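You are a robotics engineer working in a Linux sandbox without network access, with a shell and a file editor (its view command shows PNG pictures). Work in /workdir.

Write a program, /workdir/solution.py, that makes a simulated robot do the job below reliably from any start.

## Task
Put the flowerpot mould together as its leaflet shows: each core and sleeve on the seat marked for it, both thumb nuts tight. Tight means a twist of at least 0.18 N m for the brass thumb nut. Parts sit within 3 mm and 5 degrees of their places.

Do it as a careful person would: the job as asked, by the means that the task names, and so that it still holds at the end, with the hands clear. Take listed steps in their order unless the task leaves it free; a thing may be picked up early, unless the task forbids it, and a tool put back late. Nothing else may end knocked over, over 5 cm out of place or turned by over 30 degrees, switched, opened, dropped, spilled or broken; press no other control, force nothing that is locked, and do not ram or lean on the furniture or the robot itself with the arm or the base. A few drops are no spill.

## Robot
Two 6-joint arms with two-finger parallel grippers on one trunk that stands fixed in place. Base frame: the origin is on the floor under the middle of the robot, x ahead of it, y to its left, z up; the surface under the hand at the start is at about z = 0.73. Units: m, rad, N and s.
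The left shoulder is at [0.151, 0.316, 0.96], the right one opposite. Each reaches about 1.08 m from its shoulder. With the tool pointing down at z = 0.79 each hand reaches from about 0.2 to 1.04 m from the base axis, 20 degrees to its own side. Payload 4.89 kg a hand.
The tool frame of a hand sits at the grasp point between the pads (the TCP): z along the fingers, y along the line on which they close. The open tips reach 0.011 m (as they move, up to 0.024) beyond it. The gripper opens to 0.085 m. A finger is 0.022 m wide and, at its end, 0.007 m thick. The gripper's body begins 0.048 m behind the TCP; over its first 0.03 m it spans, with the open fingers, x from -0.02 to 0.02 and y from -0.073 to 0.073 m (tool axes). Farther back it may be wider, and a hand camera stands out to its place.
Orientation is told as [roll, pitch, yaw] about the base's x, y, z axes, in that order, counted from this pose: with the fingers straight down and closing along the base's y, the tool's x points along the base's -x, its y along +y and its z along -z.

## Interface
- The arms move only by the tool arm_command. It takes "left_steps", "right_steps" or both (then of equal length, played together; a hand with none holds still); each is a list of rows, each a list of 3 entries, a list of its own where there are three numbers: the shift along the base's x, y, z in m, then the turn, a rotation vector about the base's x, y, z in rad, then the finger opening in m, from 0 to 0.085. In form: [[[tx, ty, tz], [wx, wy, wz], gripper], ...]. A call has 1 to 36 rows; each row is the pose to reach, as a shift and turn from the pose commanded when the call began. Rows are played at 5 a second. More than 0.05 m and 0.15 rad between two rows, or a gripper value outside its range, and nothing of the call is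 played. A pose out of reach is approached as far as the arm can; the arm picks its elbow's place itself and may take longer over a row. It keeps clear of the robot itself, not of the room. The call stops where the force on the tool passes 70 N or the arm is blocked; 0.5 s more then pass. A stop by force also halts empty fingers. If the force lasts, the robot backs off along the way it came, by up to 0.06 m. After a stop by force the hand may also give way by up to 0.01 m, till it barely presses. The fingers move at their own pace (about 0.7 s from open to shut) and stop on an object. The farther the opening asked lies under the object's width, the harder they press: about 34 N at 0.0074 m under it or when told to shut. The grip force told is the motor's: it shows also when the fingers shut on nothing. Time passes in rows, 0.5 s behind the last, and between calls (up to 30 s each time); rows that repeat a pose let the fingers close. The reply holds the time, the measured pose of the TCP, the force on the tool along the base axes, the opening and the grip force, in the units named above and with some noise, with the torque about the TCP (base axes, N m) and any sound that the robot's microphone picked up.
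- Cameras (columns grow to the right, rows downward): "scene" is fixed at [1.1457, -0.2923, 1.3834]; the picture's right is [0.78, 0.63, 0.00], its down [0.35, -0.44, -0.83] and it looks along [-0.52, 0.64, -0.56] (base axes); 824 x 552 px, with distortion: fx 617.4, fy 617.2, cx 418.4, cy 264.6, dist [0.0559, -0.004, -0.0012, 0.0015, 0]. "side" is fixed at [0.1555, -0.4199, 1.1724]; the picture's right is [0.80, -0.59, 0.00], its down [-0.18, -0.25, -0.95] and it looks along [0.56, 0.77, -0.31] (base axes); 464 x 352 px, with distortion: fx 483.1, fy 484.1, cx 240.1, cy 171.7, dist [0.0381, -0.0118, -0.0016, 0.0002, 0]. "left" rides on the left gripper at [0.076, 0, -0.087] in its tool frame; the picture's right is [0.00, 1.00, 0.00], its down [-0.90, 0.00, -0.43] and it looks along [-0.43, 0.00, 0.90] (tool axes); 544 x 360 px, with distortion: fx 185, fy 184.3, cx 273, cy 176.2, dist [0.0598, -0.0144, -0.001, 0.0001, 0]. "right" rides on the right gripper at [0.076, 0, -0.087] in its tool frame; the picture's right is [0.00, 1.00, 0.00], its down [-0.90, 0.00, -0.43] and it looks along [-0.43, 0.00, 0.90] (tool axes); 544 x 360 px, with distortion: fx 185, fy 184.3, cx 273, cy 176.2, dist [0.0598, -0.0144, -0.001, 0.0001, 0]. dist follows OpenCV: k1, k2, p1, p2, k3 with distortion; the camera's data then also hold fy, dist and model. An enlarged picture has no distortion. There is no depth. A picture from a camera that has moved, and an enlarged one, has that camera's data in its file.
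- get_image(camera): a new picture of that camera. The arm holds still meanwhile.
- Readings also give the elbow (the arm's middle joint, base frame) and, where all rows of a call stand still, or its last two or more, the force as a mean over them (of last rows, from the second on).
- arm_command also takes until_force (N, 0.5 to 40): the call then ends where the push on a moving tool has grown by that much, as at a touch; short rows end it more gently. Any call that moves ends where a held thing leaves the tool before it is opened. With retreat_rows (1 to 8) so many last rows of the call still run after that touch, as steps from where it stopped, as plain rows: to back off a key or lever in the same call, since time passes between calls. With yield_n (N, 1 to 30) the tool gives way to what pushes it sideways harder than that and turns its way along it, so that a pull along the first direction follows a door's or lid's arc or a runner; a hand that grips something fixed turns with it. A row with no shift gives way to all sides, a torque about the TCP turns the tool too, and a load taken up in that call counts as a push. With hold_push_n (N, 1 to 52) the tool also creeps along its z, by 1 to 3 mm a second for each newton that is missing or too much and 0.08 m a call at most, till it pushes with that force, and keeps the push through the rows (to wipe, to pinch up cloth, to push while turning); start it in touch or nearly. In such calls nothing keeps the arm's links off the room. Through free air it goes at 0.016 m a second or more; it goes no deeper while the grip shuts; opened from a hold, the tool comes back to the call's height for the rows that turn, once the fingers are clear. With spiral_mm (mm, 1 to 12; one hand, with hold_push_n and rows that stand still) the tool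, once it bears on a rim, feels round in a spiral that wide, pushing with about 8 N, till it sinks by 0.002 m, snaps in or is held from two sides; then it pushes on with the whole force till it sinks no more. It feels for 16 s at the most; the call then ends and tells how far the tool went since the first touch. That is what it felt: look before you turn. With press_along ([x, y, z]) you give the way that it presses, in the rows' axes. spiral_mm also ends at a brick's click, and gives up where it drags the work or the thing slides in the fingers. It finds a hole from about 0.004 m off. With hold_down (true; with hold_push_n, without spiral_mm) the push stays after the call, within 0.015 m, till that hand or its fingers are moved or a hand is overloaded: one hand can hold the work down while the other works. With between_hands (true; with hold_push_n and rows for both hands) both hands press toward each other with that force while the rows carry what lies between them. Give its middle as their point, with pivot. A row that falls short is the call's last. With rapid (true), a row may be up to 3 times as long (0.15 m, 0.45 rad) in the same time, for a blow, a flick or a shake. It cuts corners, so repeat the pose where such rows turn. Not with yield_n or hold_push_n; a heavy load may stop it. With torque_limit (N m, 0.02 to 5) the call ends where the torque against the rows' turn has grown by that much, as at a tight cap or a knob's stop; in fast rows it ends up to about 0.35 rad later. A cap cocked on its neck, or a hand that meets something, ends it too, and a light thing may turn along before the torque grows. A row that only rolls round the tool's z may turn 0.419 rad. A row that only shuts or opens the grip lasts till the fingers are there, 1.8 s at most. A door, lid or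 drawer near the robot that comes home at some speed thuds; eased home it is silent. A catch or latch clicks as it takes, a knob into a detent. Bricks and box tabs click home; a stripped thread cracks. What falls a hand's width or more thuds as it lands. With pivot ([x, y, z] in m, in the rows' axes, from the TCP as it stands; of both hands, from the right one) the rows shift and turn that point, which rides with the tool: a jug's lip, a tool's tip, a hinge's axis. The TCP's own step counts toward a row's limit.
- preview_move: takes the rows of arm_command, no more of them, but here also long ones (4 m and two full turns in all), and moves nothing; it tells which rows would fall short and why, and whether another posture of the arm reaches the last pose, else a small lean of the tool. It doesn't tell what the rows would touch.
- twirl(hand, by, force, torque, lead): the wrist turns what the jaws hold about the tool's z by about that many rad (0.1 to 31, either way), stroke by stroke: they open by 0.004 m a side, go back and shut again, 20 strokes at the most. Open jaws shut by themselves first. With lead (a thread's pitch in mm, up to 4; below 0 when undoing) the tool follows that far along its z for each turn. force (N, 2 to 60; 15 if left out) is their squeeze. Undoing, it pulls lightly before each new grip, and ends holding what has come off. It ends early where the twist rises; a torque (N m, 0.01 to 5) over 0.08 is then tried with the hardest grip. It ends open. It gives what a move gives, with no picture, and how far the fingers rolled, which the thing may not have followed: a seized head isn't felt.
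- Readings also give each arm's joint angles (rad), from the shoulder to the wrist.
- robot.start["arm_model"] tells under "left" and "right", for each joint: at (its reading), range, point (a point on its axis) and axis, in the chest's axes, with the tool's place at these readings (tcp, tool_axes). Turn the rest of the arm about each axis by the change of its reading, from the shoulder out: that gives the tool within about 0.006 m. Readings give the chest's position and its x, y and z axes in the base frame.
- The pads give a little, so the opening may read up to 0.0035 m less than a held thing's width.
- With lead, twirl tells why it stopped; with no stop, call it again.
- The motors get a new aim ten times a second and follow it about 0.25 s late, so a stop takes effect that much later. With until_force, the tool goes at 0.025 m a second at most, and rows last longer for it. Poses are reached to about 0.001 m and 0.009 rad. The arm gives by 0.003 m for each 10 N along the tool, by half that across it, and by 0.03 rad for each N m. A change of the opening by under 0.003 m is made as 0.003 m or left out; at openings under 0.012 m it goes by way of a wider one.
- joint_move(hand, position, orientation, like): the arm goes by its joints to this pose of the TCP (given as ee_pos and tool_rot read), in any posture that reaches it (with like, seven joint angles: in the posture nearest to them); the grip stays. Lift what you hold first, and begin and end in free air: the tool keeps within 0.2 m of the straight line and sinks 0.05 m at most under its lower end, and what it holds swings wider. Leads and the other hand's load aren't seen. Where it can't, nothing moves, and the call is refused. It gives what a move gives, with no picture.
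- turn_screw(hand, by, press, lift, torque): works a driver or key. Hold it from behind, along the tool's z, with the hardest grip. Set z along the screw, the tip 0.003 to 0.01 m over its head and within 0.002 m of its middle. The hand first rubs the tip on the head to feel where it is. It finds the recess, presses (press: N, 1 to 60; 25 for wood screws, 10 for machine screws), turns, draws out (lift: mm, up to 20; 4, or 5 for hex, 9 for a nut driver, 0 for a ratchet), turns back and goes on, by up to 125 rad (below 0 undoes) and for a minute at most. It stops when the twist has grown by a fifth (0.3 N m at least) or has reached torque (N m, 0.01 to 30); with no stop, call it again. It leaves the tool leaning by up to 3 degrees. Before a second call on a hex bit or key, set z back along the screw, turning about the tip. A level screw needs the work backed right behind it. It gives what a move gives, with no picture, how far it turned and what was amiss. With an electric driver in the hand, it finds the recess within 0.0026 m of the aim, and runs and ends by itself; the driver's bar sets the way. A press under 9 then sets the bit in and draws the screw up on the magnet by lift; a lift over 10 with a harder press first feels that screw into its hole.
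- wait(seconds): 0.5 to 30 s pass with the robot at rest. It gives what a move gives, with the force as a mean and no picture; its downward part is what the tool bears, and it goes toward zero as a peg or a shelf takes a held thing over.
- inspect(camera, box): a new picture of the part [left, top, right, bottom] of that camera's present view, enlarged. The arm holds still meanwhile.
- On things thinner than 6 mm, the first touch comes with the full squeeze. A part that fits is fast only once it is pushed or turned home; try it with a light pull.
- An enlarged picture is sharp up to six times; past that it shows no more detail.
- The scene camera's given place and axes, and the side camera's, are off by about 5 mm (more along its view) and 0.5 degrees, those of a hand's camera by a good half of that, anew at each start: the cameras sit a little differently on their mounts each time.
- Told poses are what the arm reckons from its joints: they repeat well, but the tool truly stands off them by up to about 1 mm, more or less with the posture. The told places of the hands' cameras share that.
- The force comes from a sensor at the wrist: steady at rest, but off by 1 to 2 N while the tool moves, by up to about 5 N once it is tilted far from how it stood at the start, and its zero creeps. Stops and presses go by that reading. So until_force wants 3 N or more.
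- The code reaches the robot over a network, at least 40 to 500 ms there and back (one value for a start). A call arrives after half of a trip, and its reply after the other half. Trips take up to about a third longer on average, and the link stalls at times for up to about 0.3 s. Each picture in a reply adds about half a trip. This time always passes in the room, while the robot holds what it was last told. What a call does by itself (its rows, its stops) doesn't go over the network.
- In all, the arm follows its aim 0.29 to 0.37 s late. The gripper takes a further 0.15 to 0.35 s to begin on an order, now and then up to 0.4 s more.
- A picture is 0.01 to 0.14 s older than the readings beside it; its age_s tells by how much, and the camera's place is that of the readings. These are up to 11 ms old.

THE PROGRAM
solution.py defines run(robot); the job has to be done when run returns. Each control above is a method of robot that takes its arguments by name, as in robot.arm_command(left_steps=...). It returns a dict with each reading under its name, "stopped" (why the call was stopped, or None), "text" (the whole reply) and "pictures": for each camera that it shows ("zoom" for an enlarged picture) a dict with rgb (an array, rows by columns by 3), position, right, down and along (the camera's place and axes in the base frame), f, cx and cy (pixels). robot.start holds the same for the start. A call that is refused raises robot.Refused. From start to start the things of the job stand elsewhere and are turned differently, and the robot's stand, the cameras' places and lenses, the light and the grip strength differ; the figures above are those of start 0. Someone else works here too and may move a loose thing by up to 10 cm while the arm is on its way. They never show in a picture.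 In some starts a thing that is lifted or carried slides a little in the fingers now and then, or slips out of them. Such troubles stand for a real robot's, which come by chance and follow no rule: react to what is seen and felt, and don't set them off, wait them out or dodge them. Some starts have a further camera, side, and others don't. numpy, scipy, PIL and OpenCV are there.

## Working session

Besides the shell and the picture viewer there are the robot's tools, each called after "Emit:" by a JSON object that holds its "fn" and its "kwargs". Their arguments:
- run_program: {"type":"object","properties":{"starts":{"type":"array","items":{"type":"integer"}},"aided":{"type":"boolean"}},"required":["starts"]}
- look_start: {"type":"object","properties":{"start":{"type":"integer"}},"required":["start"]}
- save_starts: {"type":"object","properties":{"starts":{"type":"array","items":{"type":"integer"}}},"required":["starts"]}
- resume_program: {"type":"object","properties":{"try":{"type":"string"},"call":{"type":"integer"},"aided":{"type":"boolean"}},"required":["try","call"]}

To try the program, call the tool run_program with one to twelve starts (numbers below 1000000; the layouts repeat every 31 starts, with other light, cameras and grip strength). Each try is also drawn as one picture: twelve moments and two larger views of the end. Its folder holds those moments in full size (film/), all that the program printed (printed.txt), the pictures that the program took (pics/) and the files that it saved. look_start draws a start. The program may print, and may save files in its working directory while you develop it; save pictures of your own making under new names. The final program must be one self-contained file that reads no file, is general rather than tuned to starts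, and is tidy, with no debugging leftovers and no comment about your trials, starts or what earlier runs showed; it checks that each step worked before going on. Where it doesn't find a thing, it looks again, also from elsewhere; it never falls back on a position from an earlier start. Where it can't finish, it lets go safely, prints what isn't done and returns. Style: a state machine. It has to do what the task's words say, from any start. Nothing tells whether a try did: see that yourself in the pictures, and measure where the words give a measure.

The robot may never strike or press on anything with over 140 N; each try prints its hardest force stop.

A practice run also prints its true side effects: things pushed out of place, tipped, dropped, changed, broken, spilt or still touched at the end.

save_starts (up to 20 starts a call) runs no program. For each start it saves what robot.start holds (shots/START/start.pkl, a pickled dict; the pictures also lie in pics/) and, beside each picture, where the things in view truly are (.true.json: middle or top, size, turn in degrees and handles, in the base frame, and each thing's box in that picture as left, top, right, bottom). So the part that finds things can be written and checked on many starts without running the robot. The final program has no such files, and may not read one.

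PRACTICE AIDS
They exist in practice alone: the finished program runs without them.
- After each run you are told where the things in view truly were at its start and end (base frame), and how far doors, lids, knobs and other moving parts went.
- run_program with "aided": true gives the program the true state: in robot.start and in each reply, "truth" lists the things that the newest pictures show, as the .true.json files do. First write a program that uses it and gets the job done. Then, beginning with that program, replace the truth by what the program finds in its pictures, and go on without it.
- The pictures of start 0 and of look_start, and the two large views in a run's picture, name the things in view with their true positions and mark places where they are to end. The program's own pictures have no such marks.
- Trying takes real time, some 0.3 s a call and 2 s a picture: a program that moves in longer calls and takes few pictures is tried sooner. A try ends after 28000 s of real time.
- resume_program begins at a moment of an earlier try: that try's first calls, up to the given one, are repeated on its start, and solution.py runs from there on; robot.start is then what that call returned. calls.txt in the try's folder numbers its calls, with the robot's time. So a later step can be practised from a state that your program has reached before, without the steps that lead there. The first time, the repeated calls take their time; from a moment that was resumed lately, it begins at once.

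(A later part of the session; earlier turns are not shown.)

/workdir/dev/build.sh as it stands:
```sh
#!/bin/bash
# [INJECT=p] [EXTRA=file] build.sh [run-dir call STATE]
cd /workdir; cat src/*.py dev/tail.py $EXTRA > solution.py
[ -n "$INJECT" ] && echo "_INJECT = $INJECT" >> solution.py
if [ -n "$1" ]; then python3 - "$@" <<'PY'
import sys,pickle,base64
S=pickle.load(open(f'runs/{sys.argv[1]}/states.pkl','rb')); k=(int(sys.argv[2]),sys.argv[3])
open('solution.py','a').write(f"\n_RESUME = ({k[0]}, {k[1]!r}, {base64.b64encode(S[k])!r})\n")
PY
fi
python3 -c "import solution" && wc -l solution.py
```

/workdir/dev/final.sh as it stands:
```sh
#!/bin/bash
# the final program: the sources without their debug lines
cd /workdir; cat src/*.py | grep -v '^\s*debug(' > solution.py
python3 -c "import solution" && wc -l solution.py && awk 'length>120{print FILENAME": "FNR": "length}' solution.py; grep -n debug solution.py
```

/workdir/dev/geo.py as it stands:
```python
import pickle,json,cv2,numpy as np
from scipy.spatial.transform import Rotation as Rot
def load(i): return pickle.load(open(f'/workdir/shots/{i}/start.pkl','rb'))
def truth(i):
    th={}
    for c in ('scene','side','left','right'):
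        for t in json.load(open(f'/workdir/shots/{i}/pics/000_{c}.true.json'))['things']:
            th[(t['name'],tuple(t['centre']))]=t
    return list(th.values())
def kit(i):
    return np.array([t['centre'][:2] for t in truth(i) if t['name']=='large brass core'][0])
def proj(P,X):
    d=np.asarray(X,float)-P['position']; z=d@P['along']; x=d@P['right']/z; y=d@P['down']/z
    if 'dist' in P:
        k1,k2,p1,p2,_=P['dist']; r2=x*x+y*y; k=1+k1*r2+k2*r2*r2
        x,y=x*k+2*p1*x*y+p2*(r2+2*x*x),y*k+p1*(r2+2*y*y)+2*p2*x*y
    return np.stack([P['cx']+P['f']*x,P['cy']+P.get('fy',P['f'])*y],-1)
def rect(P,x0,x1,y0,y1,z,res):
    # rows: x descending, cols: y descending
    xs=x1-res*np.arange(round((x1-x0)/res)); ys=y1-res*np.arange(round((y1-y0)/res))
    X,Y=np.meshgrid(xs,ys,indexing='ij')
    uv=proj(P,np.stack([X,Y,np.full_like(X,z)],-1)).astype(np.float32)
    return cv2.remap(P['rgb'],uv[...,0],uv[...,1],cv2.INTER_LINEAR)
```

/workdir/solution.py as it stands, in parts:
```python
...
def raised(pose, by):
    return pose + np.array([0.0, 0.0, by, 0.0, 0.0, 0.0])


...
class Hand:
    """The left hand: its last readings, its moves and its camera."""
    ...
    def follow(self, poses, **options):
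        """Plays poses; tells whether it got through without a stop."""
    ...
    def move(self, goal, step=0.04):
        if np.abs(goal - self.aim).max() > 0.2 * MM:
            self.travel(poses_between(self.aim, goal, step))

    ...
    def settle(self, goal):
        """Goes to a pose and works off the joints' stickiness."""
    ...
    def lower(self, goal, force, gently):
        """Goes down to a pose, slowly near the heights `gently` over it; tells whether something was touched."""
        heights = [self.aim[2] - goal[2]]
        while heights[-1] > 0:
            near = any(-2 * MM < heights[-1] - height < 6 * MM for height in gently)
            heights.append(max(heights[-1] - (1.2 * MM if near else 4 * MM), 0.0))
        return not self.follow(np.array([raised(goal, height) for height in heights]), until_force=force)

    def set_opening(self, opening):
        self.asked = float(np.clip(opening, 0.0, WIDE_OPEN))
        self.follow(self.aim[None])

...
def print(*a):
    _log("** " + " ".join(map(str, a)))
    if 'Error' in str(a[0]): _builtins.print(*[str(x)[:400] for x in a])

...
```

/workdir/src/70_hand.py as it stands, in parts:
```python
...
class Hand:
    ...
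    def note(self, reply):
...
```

```bash
cd /workdir; for r in $(ls runs | tail -1); do echo == $r; grep -v 'not done' runs/$r/log.txt | grep -v ' close\| located' | cut -c1-150 | head -40; done
```

```text
== 023_start50
0 #414 plan [ 0.52   0.266  0.772  0.    -0.16   2.218] 0.032 1.571
852 #426 gripped 0.0149 0.016
853 #427 > SET_ASIDE
861 #429 aside [ 0.7  0.2  1.   3.7 -3.4  2.9] [-119.3 -121.6   12.8]
865 #431 > LOCATE spacer
865 #431 > SEARCH
882 #439 examined s0.88 [-119.3 -119.8    2. ] 0 [-116.9 -120.5   -6.6] 90.38 | err [ 1.3 -1.7  0.2] true tilt 90
882 #439 plan [0.387 0.25  0.757 0.    0.756 1.303] 0.032 None
900 #446 gripped 0.0149 0.016
905 #449 grip s0.56 [-0.1 -0.8  0.1] | err [-0.   0.2 -0.8] true tilt 1
909 #451 lowered 49.4
916 #452 spiral -0.4085  it sank and bears again, or is held from
919 #455 check s0.88 [-0.3  0.6  0. ]
919 #455 > REVIEW
922 #457 check s1.00 [-0.1  0.3 -0. ]
922 #458 check s1.00 [-0.3  0.7 -0. ]
922 #459 check s0.99 [-0.5  0.9 -0. ]
922 #460 check s0.82 [-0.5  0.3  0. ]
922 #461 check s0.87 [-0.1  0.2  0. ]
922 #461 > RETREAT
```

```bash
cd /workdir/dev; cat t9.py; (timeout 280 python3 t6.py $(seq 0 15) > a.out &); timeout 280 python3 t6.py $(seq 16 30) > b.out; sleep 10; cat a.out b.out | grep -E 'NO|LOOP|NUDGE| g[0-2] | g-'; cat a.out b.out | wc -l
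```

```text
from t6 import *
def cases(seed,count):
  rng=np.random.default_rng(seed)
  for n in range(count):
    i=rng.integers(31); room=layout(i); loose=list(room.parts); k=rng.choice([0,1,2,3,4,5,6,7,9,10,11,12,13])
    for s,seat in STEPS[:k]:
        p=next(p for p in loose if p.kind is s); loose.remove(p); p.origin=room.point(*seat); p.axes=rot_z(np.pi/2)
    s,seat=STEPS[k]; p=next(p for p in loose if p.kind is s); room.parts.remove(p)
    tilt=rng.choice([s.lying_tilt,np.pi],p=[0.7,0.3]) if s is not SPACER else np.pi/2
    if s in CORES: tilt=s.lying_tilt
    while True:
        xy=p.origin+rng.uniform()*(room.point(*seat)-p.origin)+rng.normal(0,0.04,3)
        q=centred(s,xy,attitude(tilt,rng.uniform(-3.14,3.14))); top=room.place(room.support(q.middle))[-1]
        q.origin[2]+=top-lowest(q)
        if room.gaps(np.vstack([part_points(q),(part_points(q)+part_points(q)[::-1])/2,(part_points(q)+np.roll(part_points(q),12,0))/2]),floor=top).min()>0 and room.local(q.middle)[0]>-0.29: break
    room.parts.append(q)
    yield n,i,room,q,room.point(*seat)
if __name__=='__main__':
  only=list(map(int,sys.argv[3:]))
  for n,i,room,q,seat in cases(int(sys.argv[1]),int(sys.argv[2])):
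    if only and n not in only: continue
    t0=time.time(); where=(room.local(q.middle)*1000).round().astype(int)
    out,ok,_=handle(room,q,seat,np.array([0.6,0.3,0.9,0,0,0]),True)
    print('ok ' if ok else 'BAD',sys.argv[1],n,'L',i,q.kind.name[:8],round(np.degrees(q.tilt)),round(np.degrees(q.yaw)),where,'|',' , '.join(o.split(' n')[0] for o in out),round(time.time()-t0),flush=True)
0 6 thumb nu l0.92>0.92 g0 c0.6 R0.0 n13 h33 t2
31
```

```bash
cd /workdir/dev; sed -i 's/    room.parts.append(q)$/    room.parts.append(q); part_block.cache_clear()/; s/    s,seat=STEPS\[k\]; p=next/    part_block.cache_clear(); s,seat=STEPS[k]; p=next/' t9.py; (timeout 560 python3 t9.py 101 120 > a.out &); timeout 560 python3 t9.py 102 120 > b.out; sleep 15; cat a.out b.out | cut -c1-3 | sort | uniq -c; cat a.out b.out | grep BAD | cut -c1-200; cat a.out b.out | grep -c NUDGE
```

```text
     37 ok 
0Traceback (most recent call last):
  File "/workdir/dev/t9.py", line 23, in <module>
    out,ok,_=handle(room,q,seat,np.array([0.6,0.3,0.9,0,0,0]),True)
             ~~~~~~^^^^^^^^^^^^^^^^^^^^^^^^^^^^^^^^^^^^^^^^^^^^^^^^
  File "/workdir/dev/t6.py", line 26, in handle
    out.append(f"NUDGE {((nd[1]-nd[0])[:2]*1000).round().astype(int)} l{nd[0,4]:.1f} t{dt:.0f}"); continue
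                                                                        ~~^^^^^
TypeError: tuple indices must be integers or slices, not tuple
```

```bash
cd /workdir/dev; sed -i 's/nd\[0,4\]/nd[0][4]/' t6.py; nohup nice python3 t9.py 101 200 > a.out 2>&1 &
cd /workdir; dev/final.sh
```

```text
1871 solution.py
```

Emit:
{"fn": "run_program", "kwargs": {"starts": [1023,1105,1210,1309,1417,1526]}}

```text
start 1023: the program ran to its end; ended at 968 s after 432 calls; force stops 0; side effects: none; picture: runs/024_start1023/film.png
truly, at the start (base frame, m): small brass core middle [0.733, 0.45, 0.748], turned -90.0 degrees; yellow mould sleeve middle [0.915, 0.234, 0.747], turned 130.0 degrees; white pouring cup middle [0.678, 0.155, 0.745], turned -90.0 degrees; medium brass core middle [0.788, 0.45, 0.749], turned -90.0 degrees; red mould sleeve middle [0.569, 0.302, 0.747], turned -121.0 degrees; white pouring cup middle [0.733, 0.155, 0.745], turned -90.0 degrees; large brass core middle [0.678, 0.45, 0.751], turned -90.0 degrees; blue mould sleeve middle [0.847, 0.093, 0.747], turned -160.0 degrees; white pouring cup middle [0.788, 0.155, 0.745], turned -90.0 degrees; black clamp bar middle [0.857, 0.395, 0.735], turned -78.0 degrees; steel spacer middle [0.643, 0.07, 0.747], turned -71.0 degrees; steel spacer middle [0.518, 0.304, 0.747], turned -160.0 degrees; brass thumb nut middle [0.592, 0.388, 0.737], turned -166.0 degrees; brass thumb nut middle [0.955, 0.541, 0.737], turned 67.0 degrees; green door panel middle [0.685, -0.015, 0.789], turned -90.0 degrees; glazed wall pane middle [0.725, -0.015, 0.789], turned -90.0 degrees
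truly, at the end (base frame, m): small brass core middle [0.698, 0.348, 0.749], turned -101.0 degrees; yellow mould sleeve middle [0.698, 0.348, 0.761], turned 127.0 degrees; white pouring cup middle [0.698, 0.347, 0.791], turned -90.0 degrees; medium brass core middle [0.698, 0.305, 0.75], turned -101.0 degrees; red mould sleeve middle [0.698, 0.304, 0.761], turned -85.0 degrees; white pouring cup middle [0.698, 0.304, 0.791], turned -90.0 degrees; large brass core middle [0.698, 0.262, 0.752], turned -59.0 degrees; blue mould sleeve middle [0.699, 0.262, 0.761], turned -137.0 degrees; white pouring cup middle [0.698, 0.262, 0.791], turned -90.0 degrees; black clamp bar middle [0.698, 0.305, 0.783], turned -90.0 degrees; steel spacer middle [0.698, 0.383, 0.761], turned 24.0 degrees; steel spacer middle [0.698, 0.227, 0.761], turned -158.0 degrees; brass thumb nut middle [0.698, 0.383, 0.795], turned -125.0 degrees; brass thumb nut middle [0.698, 0.227, 0.795], turned 112.0 degrees; mould leaflet middle [1.058, 0.277, 0.863], turned -90.0 degrees; grooved white post middle [0.867, 0.024, 0.801], turned -90.0 degrees
CARRY: the yellow sleeve has shifted in the fingers

start 1105: the program ran to its end; ended at 1009 s after 403 calls; force stops 0; side effects: none; picture: runs/024_start1105/film.png
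truly, at the start (base frame, m): small brass core middle [0.583, 0.45, 0.748], turned -90.0 degrees; yellow mould sleeve middle [0.675, 0.086, 0.747], turned 68.0 degrees; white pouring cup middle [0.528, 0.155, 0.745], turned -90.0 degrees; medium brass core middle [0.638, 0.45, 0.749], turned -90.0 degrees; red mould sleeve middle [0.325, 0.333, 0.747], turned 125.0 degrees; white pouring cup middle [0.583, 0.155, 0.745], turned -90.0 degrees; large brass core middle [0.528, 0.45, 0.751], turned -90.0 degrees; blue mould sleeve middle [0.455, 0.533, 0.747], turned -122.0 degrees; white pouring cup middle [0.638, 0.155, 0.745], turned -90.0 degrees; black clamp bar middle [0.699, 0.282, 0.735], turned -152.0 degrees; steel spacer middle [0.707, 0.154, 0.747], turned 128.0 degrees; steel spacer middle [0.495, 0.139, 0.747], turned 61.0 degrees; brass thumb nut middle [0.671, 0.395, 0.737], turned -166.0 degrees; brass thumb nut middle [0.45, 0.339, 0.737], turned 156.0 degrees; glazed wall pane middle [0.575, -0.015, 0.789], turned -90.0 degrees; green door panel middle [0.535, -0.015, 0.789], turned -90.0 degrees
truly, at the end (base frame, m): small brass core middle [0.548, 0.348, 0.749], turned -90.0 degrees; yellow mould sleeve middle [0.548, 0.348, 0.761], turned 60.0 degrees; white pouring cup middle [0.548, 0.305, 0.791], turned -89.0 degrees; medium brass core middle [0.548, 0.305, 0.75], turned -98.0 degrees; red mould sleeve middle [0.548, 0.305, 0.761], turned 126.0 degrees; white pouring cup middle [0.548, 0.262, 0.791], turned -88.0 degrees; large brass core middle [0.548, 0.262, 0.752], turned -82.0 degrees; blue mould sleeve middle [0.547, 0.262, 0.761], turned -123.0 degrees; white pouring cup middle [0.548, 0.348, 0.791], turned -92.0 degrees; black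 clamp bar middle [0.548, 0.305, 0.783], turned -90.0 degrees; steel spacer middle [0.548, 0.383, 0.761], turned 127.0 degrees; steel spacer middle [0.548, 0.227, 0.761], turned 136.0 degrees; brass thumb nut middle [0.548, 0.227, 0.795], turned -120.0 degrees; brass thumb nut middle [0.548, 0.383, 0.795], turned -154.0 degrees; mould leaflet middle [0.918, 0.261, 0.863], turned -87.0 degrees; grooved white post middle [0.717, 0.024, 0.801], turned -90.0 degrees

start 1210: the program ran to its end; ended at 1022 s after 417 calls; force stops 0; side effects: none; picture: runs/024_start1210/film.png
truly, at the start (base frame, m): small brass core middle [0.533, 0.55, 0.748], turned -90.0 degrees; yellow mould sleeve middle [0.634, 0.275, 0.747], turned -150.0 degrees; white pouring cup middle [0.478, 0.255, 0.745], turned -90.0 degrees; medium brass core middle [0.588, 0.55, 0.749], turned -90.0 degrees; red mould sleeve middle [0.714, 0.372, 0.747], turned 94.0 degrees; white pouring cup middle [0.533, 0.255, 0.745], turned -90.0 degrees; large brass core middle [0.478, 0.55, 0.751], turned -90.0 degrees; blue mould sleeve middle [0.331, 0.222, 0.747], turned 54.0 degrees; white pouring cup middle [0.588, 0.255, 0.745], turned -90.0 degrees; black clamp bar middle [0.645, 0.409, 0.735], turned -102.0 degrees; steel spacer middle [0.689, 0.599, 0.747], turned 131.0 degrees; steel spacer middle [0.562, 0.451, 0.747], turned -46.0 degrees; brass thumb nut middle [0.372, 0.428, 0.737], turned 132.0 degrees; brass thumb nut middle [0.554, 0.619, 0.737], turned 123.0 degrees; glazed wall pane middle [0.561, 0.085, 0.789], turned -90.0 degrees; glazed wall pane middle [0.525, 0.085, 0.789], turned -90.0 degrees
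truly, at the end (base frame, m): small brass core middle [0.498, 0.448, 0.749], turned -82.0 degrees; yellow mould sleeve middle [0.498, 0.448, 0.761], turned -105.0 degrees; white pouring cup middle [0.498, 0.449, 0.791], turned -90.0 degrees; medium brass core middle [0.498, 0.405, 0.75], turned -60.0 degrees; red mould sleeve middle [0.499, 0.405, 0.761], turned 94.0 degrees; white pouring cup middle [0.498, 0.405, 0.791], turned -90.0 degrees; large brass core middle [0.498, 0.362, 0.752], turned -59.0 degrees; blue mould sleeve middle [0.498, 0.362, 0.761], turned 54.0 degrees; white pouring cup middle [0.498, 0.362, 0.791], turned -90.0 degrees; black clamp bar middle [0.498, 0.405, 0.783], turned -90.0 degrees; steel spacer middle [0.498, 0.483, 0.761], turned 130.0 degrees; steel spacer middle [0.498, 0.327, 0.761], turned 22.0 degrees; brass thumb nut middle [0.498, 0.327, 0.795], turned 113.0 degrees; brass thumb nut middle [0.498, 0.483, 0.795], turned 173.0 degrees; green door panel middle [0.485, 0.085, 0.789], turned -90.0 degrees; glazed wall pane middle [0.525, 0.085, 0.789], turned -90.0 degrees

start 1309: the program ran to its end; ended at 1436 s after 618 calls; force stops 0; side effects: none; picture: runs/024_start1309/film.png
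truly, at the start (base frame, m): small brass core middle [0.733, 0.45, 0.748], turned -90.0 degrees; yellow mould sleeve middle [0.643, 0.513, 0.747], turned -172.0 degrees; white pouring cup middle [0.678, 0.155, 0.745], turned -90.0 degrees; medium brass core middle [0.788, 0.45, 0.749], turned -90.0 degrees; red mould sleeve middle [0.542, 0.196, 0.747], turned 30.0 degrees; white pouring cup middle [0.733, 0.155, 0.745], turned -90.0 degrees; large brass core middle [0.678, 0.45, 0.751], turned -90.0 degrees; blue mould sleeve middle [0.506, 0.354, 0.747], turned -115.0 degrees; white pouring cup middle [0.788, 0.155, 0.745], turned -90.0 degrees; black clamp bar middle [0.858, 0.283, 0.735], turned -90.0 degrees; steel spacer middle [0.799, 0.283, 0.747], turned -18.0 degrees; steel spacer middle [0.907, 0.264, 0.747], turned -145.0 degrees; brass thumb nut middle [0.546, 0.497, 0.737], turned -134.0 degrees; brass thumb nut middle [0.569, 0.271, 0.737], turned 130.0 degrees; green door panel middle [0.685, -0.015, 0.789], turned -90.0 degrees; glazed wall pane middle [0.725, -0.015, 0.789], turned -90.0 degrees
truly, at the end (base frame, m): small brass core middle [0.698, 0.348, 0.749], turned -90.0 degrees; yellow mould sleeve middle [0.697, 0.348, 0.761], turned -172.0 degrees; white pouring cup middle [0.698, 0.348, 0.791], turned -90.0 degrees; medium brass core middle [0.698, 0.305, 0.75], turned -100.0 degrees; red mould sleeve middle [0.698, 0.305, 0.761], turned 30.0 degrees; white pouring cup middle [0.698, 0.305, 0.791], turned -39.0 degrees; large brass core middle [0.698, 0.262, 0.752], turned -60.0 degrees; blue mould sleeve middle [0.698, 0.262, 0.761], turned -115.0 degrees; white pouring cup middle [0.698, 0.262, 0.791], turned -90.0 degrees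; black clamp bar middle [0.698, 0.305, 0.783], turned -90.0 degrees; steel spacer middle [0.698, 0.383, 0.761], turned -21.0 degrees; steel spacer middle [0.698, 0.227, 0.761], turned 157.0 degrees; brass thumb nut middle [0.698, 0.227, 0.795], turned -99.0 degrees; brass thumb nut middle [0.698, 0.383, 0.795], turned 168.0 degrees; mould leaflet middle [1.056, 0.32, 0.863], turned -94.0 degrees; grooved white post middle [0.867, 0.024, 0.801], turned -90.0 degrees
CARRY: stopped in row 12 (left hand): the held thing left the tool; the commanded pose is now the measured one
SET_ASIDE: stopped in row 27 (left hand): the held thing left the tool; the commanded pose is now the measured one
SET_ASIDE: stopped in row 10 (left hand): the held thing left the tool; the commanded pose is now the measured one
CARRY: stopped in row 7 (left hand): the held thing left the tool; the commanded pose is now the measured one

start 1417: the program ran to its end; ended at 1209 s after 514 calls; force stops 0; side effects: none; picture: runs/024_start1417/film.png
truly, at the start (base frame, m): small brass core middle [0.633, 0.45, 0.748], turned -90.0 degrees; yellow mould sleeve middle [0.733, 0.492, 0.747], turned 73.0 degrees; white pouring cup middle [0.578, 0.155, 0.745], turned -90.0 degrees; medium brass core middle [0.688, 0.45, 0.749], turned -90.0 degrees; red mould sleeve middle [0.517, 0.099, 0.747], turned -133.0 degrees; white pouring cup middle [0.633, 0.155, 0.745], turned -90.0 degrees; large brass core middle [0.578, 0.45, 0.751], turned -90.0 degrees; blue mould sleeve middle [0.632, 0.534, 0.747], turned -1.0 degrees; white pouring cup middle [0.688, 0.155, 0.745], turned -90.0 degrees; black clamp bar middle [0.759, 0.18, 0.735], turned -91.0 degrees; steel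 spacer middle [0.821, 0.161, 0.747], turned 70.0 degrees; steel spacer middle [0.687, 0.339, 0.747], turned -176.0 degrees; brass thumb nut middle [0.748, 0.423, 0.737], turned -113.0 degrees; brass thumb nut middle [0.576, 0.505, 0.737], turned -38.0 degrees; green door panel middle [0.585, -0.015, 0.789], turned -90.0 degrees; glazed wall pane middle [0.625, -0.015, 0.789], turned -90.0 degrees
truly, at the end (base frame, m): small brass core middle [0.598, 0.349, 0.749], turned -79.0 degrees; yellow mould sleeve middle [0.598, 0.349, 0.761], turned 169.0 degrees; white pouring cup middle [0.598, 0.349, 0.791], turned -89.0 degrees; medium brass core middle [0.598, 0.305, 0.75], turned -99.0 degrees; red mould sleeve middle [0.598, 0.305, 0.761], turned -132.0 degrees; white pouring cup middle [0.598, 0.306, 0.791], turned -90.0 degrees; large brass core middle [0.598, 0.262, 0.752], turned -60.0 degrees; blue mould sleeve middle [0.598, 0.262, 0.761], turned 6.0 degrees; white pouring cup middle [0.597, 0.263, 0.791], turned -90.0 degrees; black clamp bar middle [0.598, 0.306, 0.783], turned -90.0 degrees; steel spacer middle [0.598, 0.383, 0.761], turned 68.0 degrees; steel spacer middle [0.598, 0.227, 0.761], turned 113.0 degrees; brass thumb nut middle [0.598, 0.227, 0.795], turned -63.0 degrees; brass thumb nut middle [0.598, 0.383, 0.795], turned 3.0 degrees; mould leaflet middle [0.957, 0.321, 0.863], turned -91.0 degrees; grooved white post middle [0.767, 0.024, 0.801], turned -90.0 degrees
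CARRY: stopped in row 15 (left hand): the held thing left the tool; the commanded pose is now the measured one

start 1526: the program ran to its end; ended at 1010 s after 398 calls; force stops 0; side effects: none; picture: runs/024_start1526/film.png
truly, at the start (base frame, m): small brass core middle [0.733, 0.45, 0.748], turned -90.0 degrees; yellow mould sleeve middle [0.644, 0.513, 0.747], turned -172.0 degrees; white pouring cup middle [0.678, 0.155, 0.745], turned -90.0 degrees; medium brass core middle [0.788, 0.45, 0.749], turned -90.0 degrees; red mould sleeve middle [0.542, 0.196, 0.747], turned 30.0 degrees; white pouring cup middle [0.733, 0.155, 0.745], turned -90.0 degrees; large brass core middle [0.678, 0.45, 0.751], turned -90.0 degrees; blue mould sleeve middle [0.506, 0.353, 0.747], turned -115.0 degrees; white pouring cup middle [0.788, 0.155, 0.745], turned -90.0 degrees; black clamp bar middle [0.858, 0.282, 0.735], turned -90.0 degrees; steel spacer middle [0.799, 0.283, 0.747], turned -18.0 degrees; steel spacer middle [0.907, 0.264, 0.747], turned -145.0 degrees; brass thumb nut middle [0.547, 0.497, 0.737], turned -134.0 degrees; brass thumb nut middle [0.569, 0.271, 0.737], turned 130.0 degrees; green door panel middle [0.685, -0.015, 0.789], turned -90.0 degrees; glazed wall pane middle [0.725, -0.015, 0.789], turned -90.0 degrees
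truly, at the end (base frame, m): small brass core middle [0.698, 0.348, 0.749], turned -92.0 degrees; yellow mould sleeve middle [0.697, 0.348, 0.761], turned -172.0 degrees; white pouring cup middle [0.698, 0.348, 0.791], turned -90.0 degrees; medium brass core middle [0.698, 0.305, 0.75], turned -98.0 degrees; red mould sleeve middle [0.697, 0.305, 0.761], turned 30.0 degrees; white pouring cup middle [0.698, 0.305, 0.791], turned -90.0 degrees; large brass core middle [0.698, 0.262, 0.752], turned -59.0 degrees; blue mould sleeve middle [0.698, 0.262, 0.761], turned -115.0 degrees; white pouring cup middle [0.698, 0.262, 0.791], turned -90.0 degrees; black clamp bar middle [0.698, 0.305, 0.783], turned -90.0 degrees; steel spacer middle [0.698, 0.383, 0.761], turned -21.0 degrees; steel spacer middle [0.698, 0.227, 0.761], turned 158.0 degrees; brass thumb nut middle [0.698, 0.227, 0.795], turned -94.0 degrees; brass thumb nut middle [0.698, 0.383, 0.795], turned 170.0 degrees; mould leaflet middle [1.056, 0.32, 0.863], turned -94.0 degrees; grooved white post middle [0.867, 0.024, 0.801], turned -90.0 degrees
```

```bash
cd /workdir; cut -c1-3 dev/a.out | sort | uniq -c; grep BAD dev/a.out | cut -c1-200; grep -c NUDGE dev/a.out; tail -4 runs/024_start1526/calls.txt; grep -n twirl runs/024_start1526/calls.txt; cp solution.py dev/final_v1.py
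cat > dev/x_torque.py <<'E'

def run(robot):
    r = robot.get_image(camera='left'); robot.start = {**robot.start, **r}
    hand = Hand(robot)
    def things():
        t = robot.get_image(camera='left')['truth']
        return t['things'] if isinstance(t, dict) else t
    hand.move(np.array([0.66, 0.305, 0.92, 0, 0, np.pi / 2 * np.sign(hand.aim[5])]))
    _builtins.print('tilts', [(t['name'][:12], t['tilt']) for t in things()])
    for y in (0.383, 0.227):
        goal = np.array([0.698, y, 0.823, 0, 0, hand.aim[5]]); hand.asked = 0.042
        hand.move(raised(goal, 0.06)); hand.lower(goal, 5.0, [0.0]); hand.settle(goal)
        hand.set_opening(0.0); zero = robot.wait(seconds=1)['left_ft_torque'][2]
        out = []
        for k in range(1, 11):
            hand.follow((goal + (0, 0, 0, 0, 0, -0.012 * k))[None])
            r = robot.wait(seconds=0.5)
            nut = min((t for t in things() if 'nut' in t['name']), key=lambda t: abs(t['centre'][1] - y))
            out.append((round(r['left_ft_torque'][2] - zero, 2), nut['yaw']))
        _builtins.print(round(hand.opening, 4), out)
        hand.set_opening(0.042); hand.move(raised(goal, 0.06))
E
EXTRA=dev/x_torque.py dev/build.sh
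```

```text
      1 BAD
    199 ok 
BAD 101 40 L 29 spacer 90 22 [ 59 107  -6] | NUDGE [-41   0] l0.3 t3 , NONE t1 87
2
395 1007.4 s inspect
396 1008.0 s inspect
397 1008.5 s inspect
398 1010.2 s arm_command
269:269 528.1 s twirl
272:272 594.6 s twirl
274:274 633.0 s twirl
313:313 771.4 s twirl
317:317 840.1 s twirl
319:319 877.8 s twirl
2020 solution.py
```

Emit:
{"fn": "resume_program", "kwargs": {"try": "024_start1526", "call": 398, "aided": true}}

```text
start 1526: the program ran to its end; ended at 1118 s after 82 calls; force stops 1, the hardest at 80 N; side effects: none; picture: runs/025_start1526/film.png
truly, at the start (base frame, m): small brass core middle [0.733, 0.45, 0.748], turned -90.0 degrees; yellow mould sleeve middle [0.644, 0.513, 0.747], turned -172.0 degrees; white pouring cup middle [0.678, 0.155, 0.745], turned -90.0 degrees; medium brass core middle [0.788, 0.45, 0.749], turned -90.0 degrees; red mould sleeve middle [0.542, 0.196, 0.747], turned 30.0 degrees; white pouring cup middle [0.733, 0.155, 0.745], turned -90.0 degrees; large brass core middle [0.678, 0.45, 0.751], turned -90.0 degrees; blue mould sleeve middle [0.506, 0.353, 0.747], turned -115.0 degrees; white pouring cup middle [0.788, 0.155, 0.745], turned -90.0 degrees; black clamp bar middle [0.858, 0.282, 0.735], turned -90.0 degrees; steel spacer middle [0.799, 0.283, 0.747], turned -18.0 degrees; steel spacer middle [0.907, 0.264, 0.747], turned -145.0 degrees; brass thumb nut middle [0.547, 0.497, 0.737], turned -134.0 degrees; brass thumb nut middle [0.569, 0.271, 0.737], turned 130.0 degrees; green door panel middle [0.685, -0.015, 0.789], turned -90.0 degrees; glazed wall pane middle [0.725, -0.015, 0.789], turned -90.0 degrees
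truly, at the end (base frame, m): small brass core middle [0.698, 0.348, 0.749], turned -92.0 degrees; yellow mould sleeve middle [0.697, 0.348, 0.761], turned -172.0 degrees; white pouring cup middle [0.698, 0.348, 0.791], turned -75.0 degrees; medium brass core middle [0.698, 0.305, 0.75], turned -98.0 degrees; red mould sleeve middle [0.697, 0.305, 0.761], turned 30.0 degrees; white pouring cup middle [0.698, 0.305, 0.791], turned -90.0 degrees; large brass core middle [0.698, 0.262, 0.752], turned -59.0 degrees; blue mould sleeve middle [0.698, 0.262, 0.761], turned -115.0 degrees; white pouring cup middle [0.698, 0.262, 0.791], turned -91.0 degrees; black clamp bar middle [0.698, 0.305, 0.783], turned -90.0 degrees; steel spacer middle [0.698, 0.383, 0.761], turned -21.0 degrees; steel spacer middle [0.698, 0.227, 0.761], turned 158.0 degrees; brass thumb nut middle [0.698, 0.227, 0.795], turned -95.0 degrees; brass thumb nut middle [0.698, 0.383, 0.795], turned 170.0 degrees; green door panel middle [0.685, -0.015, 0.789], turned -90.0 degrees; glazed wall pane middle [0.725, -0.015, 0.789], turned -90.0 degrees
tilts [('small brass ', 0), ('yellow mould', 0), ('white pourin', 0), ('medium brass', 0), ('red mould sl', 0), ('white pourin', 0), ('large brass ', 0), ('blue mould s', 0), ('white pourin', 0), ('black clamp ', 0), ('steel spacer', 0), ('steel spacer', 0), ('brass thumb ', 0), ('brass thumb ', 0), ('green door p', 2), ('glazed wall ', 2)]
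0.0 [(0.06, 170.0), (0.08, 170.0), (0.05, 170.0), (0.11, 170.0), (0.17, 170.0), (0.18, 170.0), (0.22, 170.0), (-0.03, 170.0), (0.03, 170.0), (0.07, 170.0)]
0.026 [(0.01, -94.0), (0.07, -94.0), (0.1, -95.0), (0.12, -95.0), (0.06, -95.0), (0.04, -95.0), (0.04, -95.0), (0.08, -95.0), (0.07, -95.0), (0.05, -95.0)]
```

```bash
cd /workdir; sed -i 's/0.823, 0, 0/0.8165, 0, 0/; s/hand.set_opening(0.0);/hand.set_opening(0.016);/; s/-0.012 \* k/-0.02 * k/; /tilts/d' dev/x_torque.py; EXTRA=dev/x_torque.py dev/build.sh
```

```text
2019 solution.py
```

Emit:
{"fn": "resume_program", "kwargs": {"try": "024_start1526", "call": 398, "aided": true}}

```text
start 1526: the program crashed; ended at 1026 s after 8 calls; force stops 1, the hardest at 70 N; side effects: pm funnel0 is still touched; picture: runs/026_start1526/film.png
truly, at the start (base frame, m): small brass core middle [0.733, 0.45, 0.748], turned -90.0 degrees; yellow mould sleeve middle [0.644, 0.513, 0.747], turned -172.0 degrees; white pouring cup middle [0.678, 0.155, 0.745], turned -90.0 degrees; medium brass core middle [0.788, 0.45, 0.749], turned -90.0 degrees; red mould sleeve middle [0.542, 0.196, 0.747], turned 30.0 degrees; white pouring cup middle [0.733, 0.155, 0.745], turned -90.0 degrees; large brass core middle [0.678, 0.45, 0.751], turned -90.0 degrees; blue mould sleeve middle [0.506, 0.353, 0.747], turned -115.0 degrees; white pouring cup middle [0.788, 0.155, 0.745], turned -90.0 degrees; black clamp bar middle [0.858, 0.282, 0.735], turned -90.0 degrees; steel spacer middle [0.799, 0.283, 0.747], turned -18.0 degrees; steel spacer middle [0.907, 0.264, 0.747], turned -145.0 degrees; brass thumb nut middle [0.547, 0.497, 0.737], turned -134.0 degrees; brass thumb nut middle [0.569, 0.271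, 0.737], turned 130.0 degrees; green door panel middle [0.685, -0.015, 0.789], turned -90.0 degrees; glazed wall pane middle [0.725, -0.015, 0.789], turned -90.0 degrees
truly, at the end (base frame, m): yellow mould sleeve middle [0.697, 0.348, 0.761], turned -172.0 degrees; white pouring cup middle [0.698, 0.347, 0.792], turned -92.0 degrees; red mould sleeve middle [0.697, 0.305, 0.761], turned 30.0 degrees; white pouring cup middle [0.698, 0.305, 0.791], turned -90.0 degrees; blue mould sleeve middle [0.698, 0.262, 0.761], turned -115.0 degrees; white pouring cup middle [0.698, 0.262, 0.791], turned -90.0 degrees; black clamp bar middle [0.698, 0.305, 0.783], turned -90.0 degrees; steel spacer middle [0.698, 0.383, 0.761], turned -21.0 degrees; steel spacer middle [0.698, 0.227, 0.761], turned 158.0 degrees; brass thumb nut middle [0.698, 0.227, 0.795], turned -94.0 degrees; brass thumb nut middle [0.698, 0.383, 0.795], turned 170.0 degrees; mould leaflet middle [1.056, 0.32, 0.863], turned -94.0 degrees; grooved white post middle [0.867, 0.024, 0.801], turned -90.0 degrees; green door panel middle [0.685, -0.015, 0.789], turned -90.0 degrees; glazed wall pane middle [0.725, -0.015, 0.789], turned -90.0 degrees; glazed wall pane middle [0.761, -0.015, 0.789], turned -90.0 degrees
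Traceback (most recent call last):
  File "solution.py", line 2010, in run
    hand.move(raised(goal, 0.06)); hand.lower(goal, 5.0, [0.0]); hand.settle(goal)
                                                                 ~~~~~~~~~~~^^^^^^
  File "solution.py", line 1318, in settle
    self.travel(goal[None])
    ~~~~~~~~~~~^^^^^^^^^^^^
  File "solution.py", line 1301, in travel
    raise Trouble(self.stopped)
<run_path>.Trouble: stopped in row 2 (left hand): the force on the tool passed its limit at 70 N (the readings are from after the stop); the commanded pose is now the measured one
```

```bash
cd /workdir; sed -i 's| \* np.sign(hand.aim\[5\])||; s/0.8165, 0, 0, hand.aim\[5\]/0.819, 0, 0, np.pi \/ 2/; s/hand.lower(goal, 5.0, \[0.0\]); hand.settle(goal)/touched = hand.lower(goal, 5.0, [0.0]); _builtins.print(touched, hand.pose * 1000)\n        if touched: return/' dev/x_torque.py; cat dev/x_torque.py | sed -n 8,16p; EXTRA=dev/x_torque.py dev/build.sh
```

```text
    hand.move(np.array([0.66, 0.305, 0.92, 0, 0, np.pi / 2]))
    for y in (0.383, 0.227):
        goal = np.array([0.698, y, 0.819, 0, 0, np.pi / 2]); hand.asked = 0.042
        hand.move(raised(goal, 0.06)); touched = hand.lower(goal, 5.0, [0.0]); _builtins.print(touched, hand.pose * 1000)
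        if touched: return
        hand.set_opening(0.016); zero = robot.wait(seconds=1)['left_ft_torque'][2]
        out = []
        for k in range(1, 11):
            hand.follow((goal + (0, 0, 0, 0, 0, -0.02 * k))[None])
2020 solution.py
```

Emit:
{"fn": "resume_program", "kwargs": {"try": "024_start1526", "call": 398, "aided": true}}

```text
start 1526: the program ran to its end; ended at 1111 s after 74 calls; force stops 0; side effects: none; picture: runs/027_start1526/film.png
truly, at the start (base frame, m): small brass core middle [0.733, 0.45, 0.748], turned -90.0 degrees; yellow mould sleeve middle [0.644, 0.513, 0.747], turned -172.0 degrees; white pouring cup middle [0.678, 0.155, 0.745], turned -90.0 degrees; medium brass core middle [0.788, 0.45, 0.749], turned -90.0 degrees; red mould sleeve middle [0.542, 0.196, 0.747], turned 30.0 degrees; white pouring cup middle [0.733, 0.155, 0.745], turned -90.0 degrees; large brass core middle [0.678, 0.45, 0.751], turned -90.0 degrees; blue mould sleeve middle [0.506, 0.353, 0.747], turned -115.0 degrees; white pouring cup middle [0.788, 0.155, 0.745], turned -90.0 degrees; black clamp bar middle [0.858, 0.282, 0.735], turned -90.0 degrees; steel spacer middle [0.799, 0.283, 0.747], turned -18.0 degrees; steel spacer middle [0.907, 0.264, 0.747], turned -145.0 degrees; brass thumb nut middle [0.547, 0.497, 0.737], turned -134.0 degrees; brass thumb nut middle [0.569, 0.271, 0.737], turned 130.0 degrees; green door panel middle [0.685, -0.015, 0.789], turned -90.0 degrees; glazed wall pane middle [0.725, -0.015, 0.789], turned -90.0 degrees
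truly, at the end (base frame, m): yellow mould sleeve middle [0.697, 0.348, 0.761], turned -172.0 degrees; white pouring cup middle [0.698, 0.348, 0.791], turned -90.0 degrees; red mould sleeve middle [0.697, 0.305, 0.761], turned 30.0 degrees; white pouring cup middle [0.698, 0.305, 0.791], turned -90.0 degrees; blue mould sleeve middle [0.698, 0.262, 0.761], turned -115.0 degrees; white pouring cup middle [0.698, 0.262, 0.791], turned -90.0 degrees; black clamp bar middle [0.698, 0.305, 0.783], turned -90.0 degrees; steel spacer middle [0.698, 0.383, 0.761], turned -21.0 degrees; steel spacer middle [0.698, 0.227, 0.761], turned 158.0 degrees; brass thumb nut middle [0.698, 0.227, 0.795], turned -95.0 degrees; brass thumb nut middle [0.698, 0.383, 0.795], turned 169.0 degrees; green door panel middle [0.685, -0.015, 0.789], turned -90.0 degrees; glazed wall pane middle [0.725, -0.015, 0.789], turned -90.0 degrees; glazed wall pane middle [0.761, -0.015, 0.789], turned -90.0 degrees; grooved white post middle [0.867, 0.024, 0.801], turned -90.0 degrees; glazed wall pane middle [0.805, -0.015, 0.789], turned -90.0 degrees
False [ 698.7  383.2  818.5    2.    -4.  1569. ]
0.026 [(0.08, 170.0), (0.1, 170.0), (0.09, 170.0), (0.06, 169.0), (0.04, 169.0), (0.04, 169.0), (0.05, 169.0), (0.06, 169.0), (-0.02, 169.0), (0.0, 169.0)]
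False [ 697.8  227.1  818.7   -3.     0.  1573. ]
0.0255 [(0.06, -94.0), (0.08, -94.0), (0.1, -94.0), (0.05, -94.0), (-0.01, -95.0), (0.03, -95.0), (0.02, -95.0), (-0.03, -95.0), (-0.05, -95.0), (-0.06, -95.0)]
```

```bash
cd /workdir; python3 - <<'E'
s=open('dev/x_torque.py').read()
s=s[:s.index("        hand.set_opening(0.016)")]+'''        out = []
        for torque in (0.1, 0.15, 0.18, 0.21, 0.26, 0.32, 0.4):
            r = robot.twirl(hand='left', by=1.5, force=20, torque=torque, lead=1.0); hand.note(r)
            nut = min((t for t in things() if 'nut' in t['name']), key=lambda t: abs(t['centre'][1] - y))
            out.append((torque, 'torque' in (r['stopped'] or ''), nut['yaw']))
            hand.asked = 0.042; hand.move(goal)
        _builtins.print(out)
        hand.set_opening(0.042); hand.move(raised(goal, 0.06))
'''
open('dev/x_torque.py','w').write(s)
E
EXTRA=dev/x_torque.py dev/build.sh
```

```text
2019 solution.py
```

Emit:
{"fn": "resume_program", "kwargs": {"try": "024_start1526", "call": 398, "aided": true}}

```text
start 1526: the program ran to its end; ended at 1244 s after 52 calls; force stops 0; side effects: none; picture: runs/028_start1526/film.png
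truly, at the start (base frame, m): small brass core middle [0.733, 0.45, 0.748], turned -90.0 degrees; yellow mould sleeve middle [0.644, 0.513, 0.747], turned -172.0 degrees; white pouring cup middle [0.678, 0.155, 0.745], turned -90.0 degrees; medium brass core middle [0.788, 0.45, 0.749], turned -90.0 degrees; red mould sleeve middle [0.542, 0.196, 0.747], turned 30.0 degrees; white pouring cup middle [0.733, 0.155, 0.745], turned -90.0 degrees; large brass core middle [0.678, 0.45, 0.751], turned -90.0 degrees; blue mould sleeve middle [0.506, 0.353, 0.747], turned -115.0 degrees; white pouring cup middle [0.788, 0.155, 0.745], turned -90.0 degrees; black clamp bar middle [0.858, 0.282, 0.735], turned -90.0 degrees; steel spacer middle [0.799, 0.283, 0.747], turned -18.0 degrees; steel spacer middle [0.907, 0.264, 0.747], turned -145.0 degrees; brass thumb nut middle [0.547, 0.497, 0.737], turned -134.0 degrees; brass thumb nut middle [0.569, 0.271, 0.737], turned 130.0 degrees; green door panel middle [0.685, -0.015, 0.789], turned -90.0 degrees; glazed wall pane middle [0.725, -0.015, 0.789], turned -90.0 degrees
truly, at the end (base frame, m): yellow mould sleeve middle [0.697, 0.348, 0.761], turned -172.0 degrees; white pouring cup middle [0.698, 0.348, 0.791], turned -138.0 degrees; red mould sleeve middle [0.697, 0.305, 0.761], turned 30.0 degrees; white pouring cup middle [0.698, 0.305, 0.791], turned -90.0 degrees; blue mould sleeve middle [0.698, 0.262, 0.761], turned -115.0 degrees; white pouring cup middle [0.698, 0.262, 0.791], turned -119.0 degrees; black clamp bar middle [0.698, 0.305, 0.783], turned -90.0 degrees; steel spacer middle [0.698, 0.383, 0.761], turned -21.0 degrees; steel spacer middle [0.698, 0.227, 0.761], turned 158.0 degrees; brass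 thumb nut middle [0.698, 0.227, 0.795], turned -95.0 degrees; brass thumb nut middle [0.698, 0.383, 0.795], turned 169.0 degrees; green door panel middle [0.685, -0.015, 0.789], turned -90.0 degrees; glazed wall pane middle [0.725, -0.015, 0.789], turned -90.0 degrees; glazed wall pane middle [0.761, -0.015, 0.789], turned -90.0 degrees; grooved white post middle [0.867, 0.024, 0.801], turned -90.0 degrees; glazed wall pane middle [0.805, -0.015, 0.789], turned -90.0 degrees
False [ 698.2  383.3  818.7   -2.     0.  1569. ]
[(0.1, True, 170.0), (0.15, True, 170.0), (0.18, True, 170.0), (0.21, True, 170.0), (0.26, True, 170.0), (0.32, False, 169.0), (0.4, False, 169.0)]
False [ 697.9  225.9  818.1    0.     2.  1571. ]
[(0.1, True, -94.0), (0.15, True, -94.0), (0.18, True, -94.0), (0.21, True, -94.0), (0.26, True, -94.0), (0.32, True, -94.0), (0.4, False, -95.0)]
```

```bash
cd /workdir; dev/final.sh; cmp solution.py dev/final_v1.py && echo "final program restored"
```

```text
1871 solution.py
final program restored
```

```bash
cd /workdir && cmp solution.py dev/final_v1.py && echo same && wc -l solution.py && ls runs | tail -20 && python3 -c "print([(s, s%31) for s in (2003, 2118, 2231, 2342, 2460, 2577)])"
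```

```text
same
1871 solution.py
017_start81
017_start82
017_start87
017_start89
018_start62
019_start62
020_start62
021_start56
022_start50
023_start50
024_start1023
024_start1105
024_start1210
024_start1309
024_start1417
024_start1526
025_start1526
026_start1526
027_start1526
028_start1526
[(2003, 19), (2118, 10), (2231, 30), (2342, 17), (2460, 11), (2577, 4)]
```

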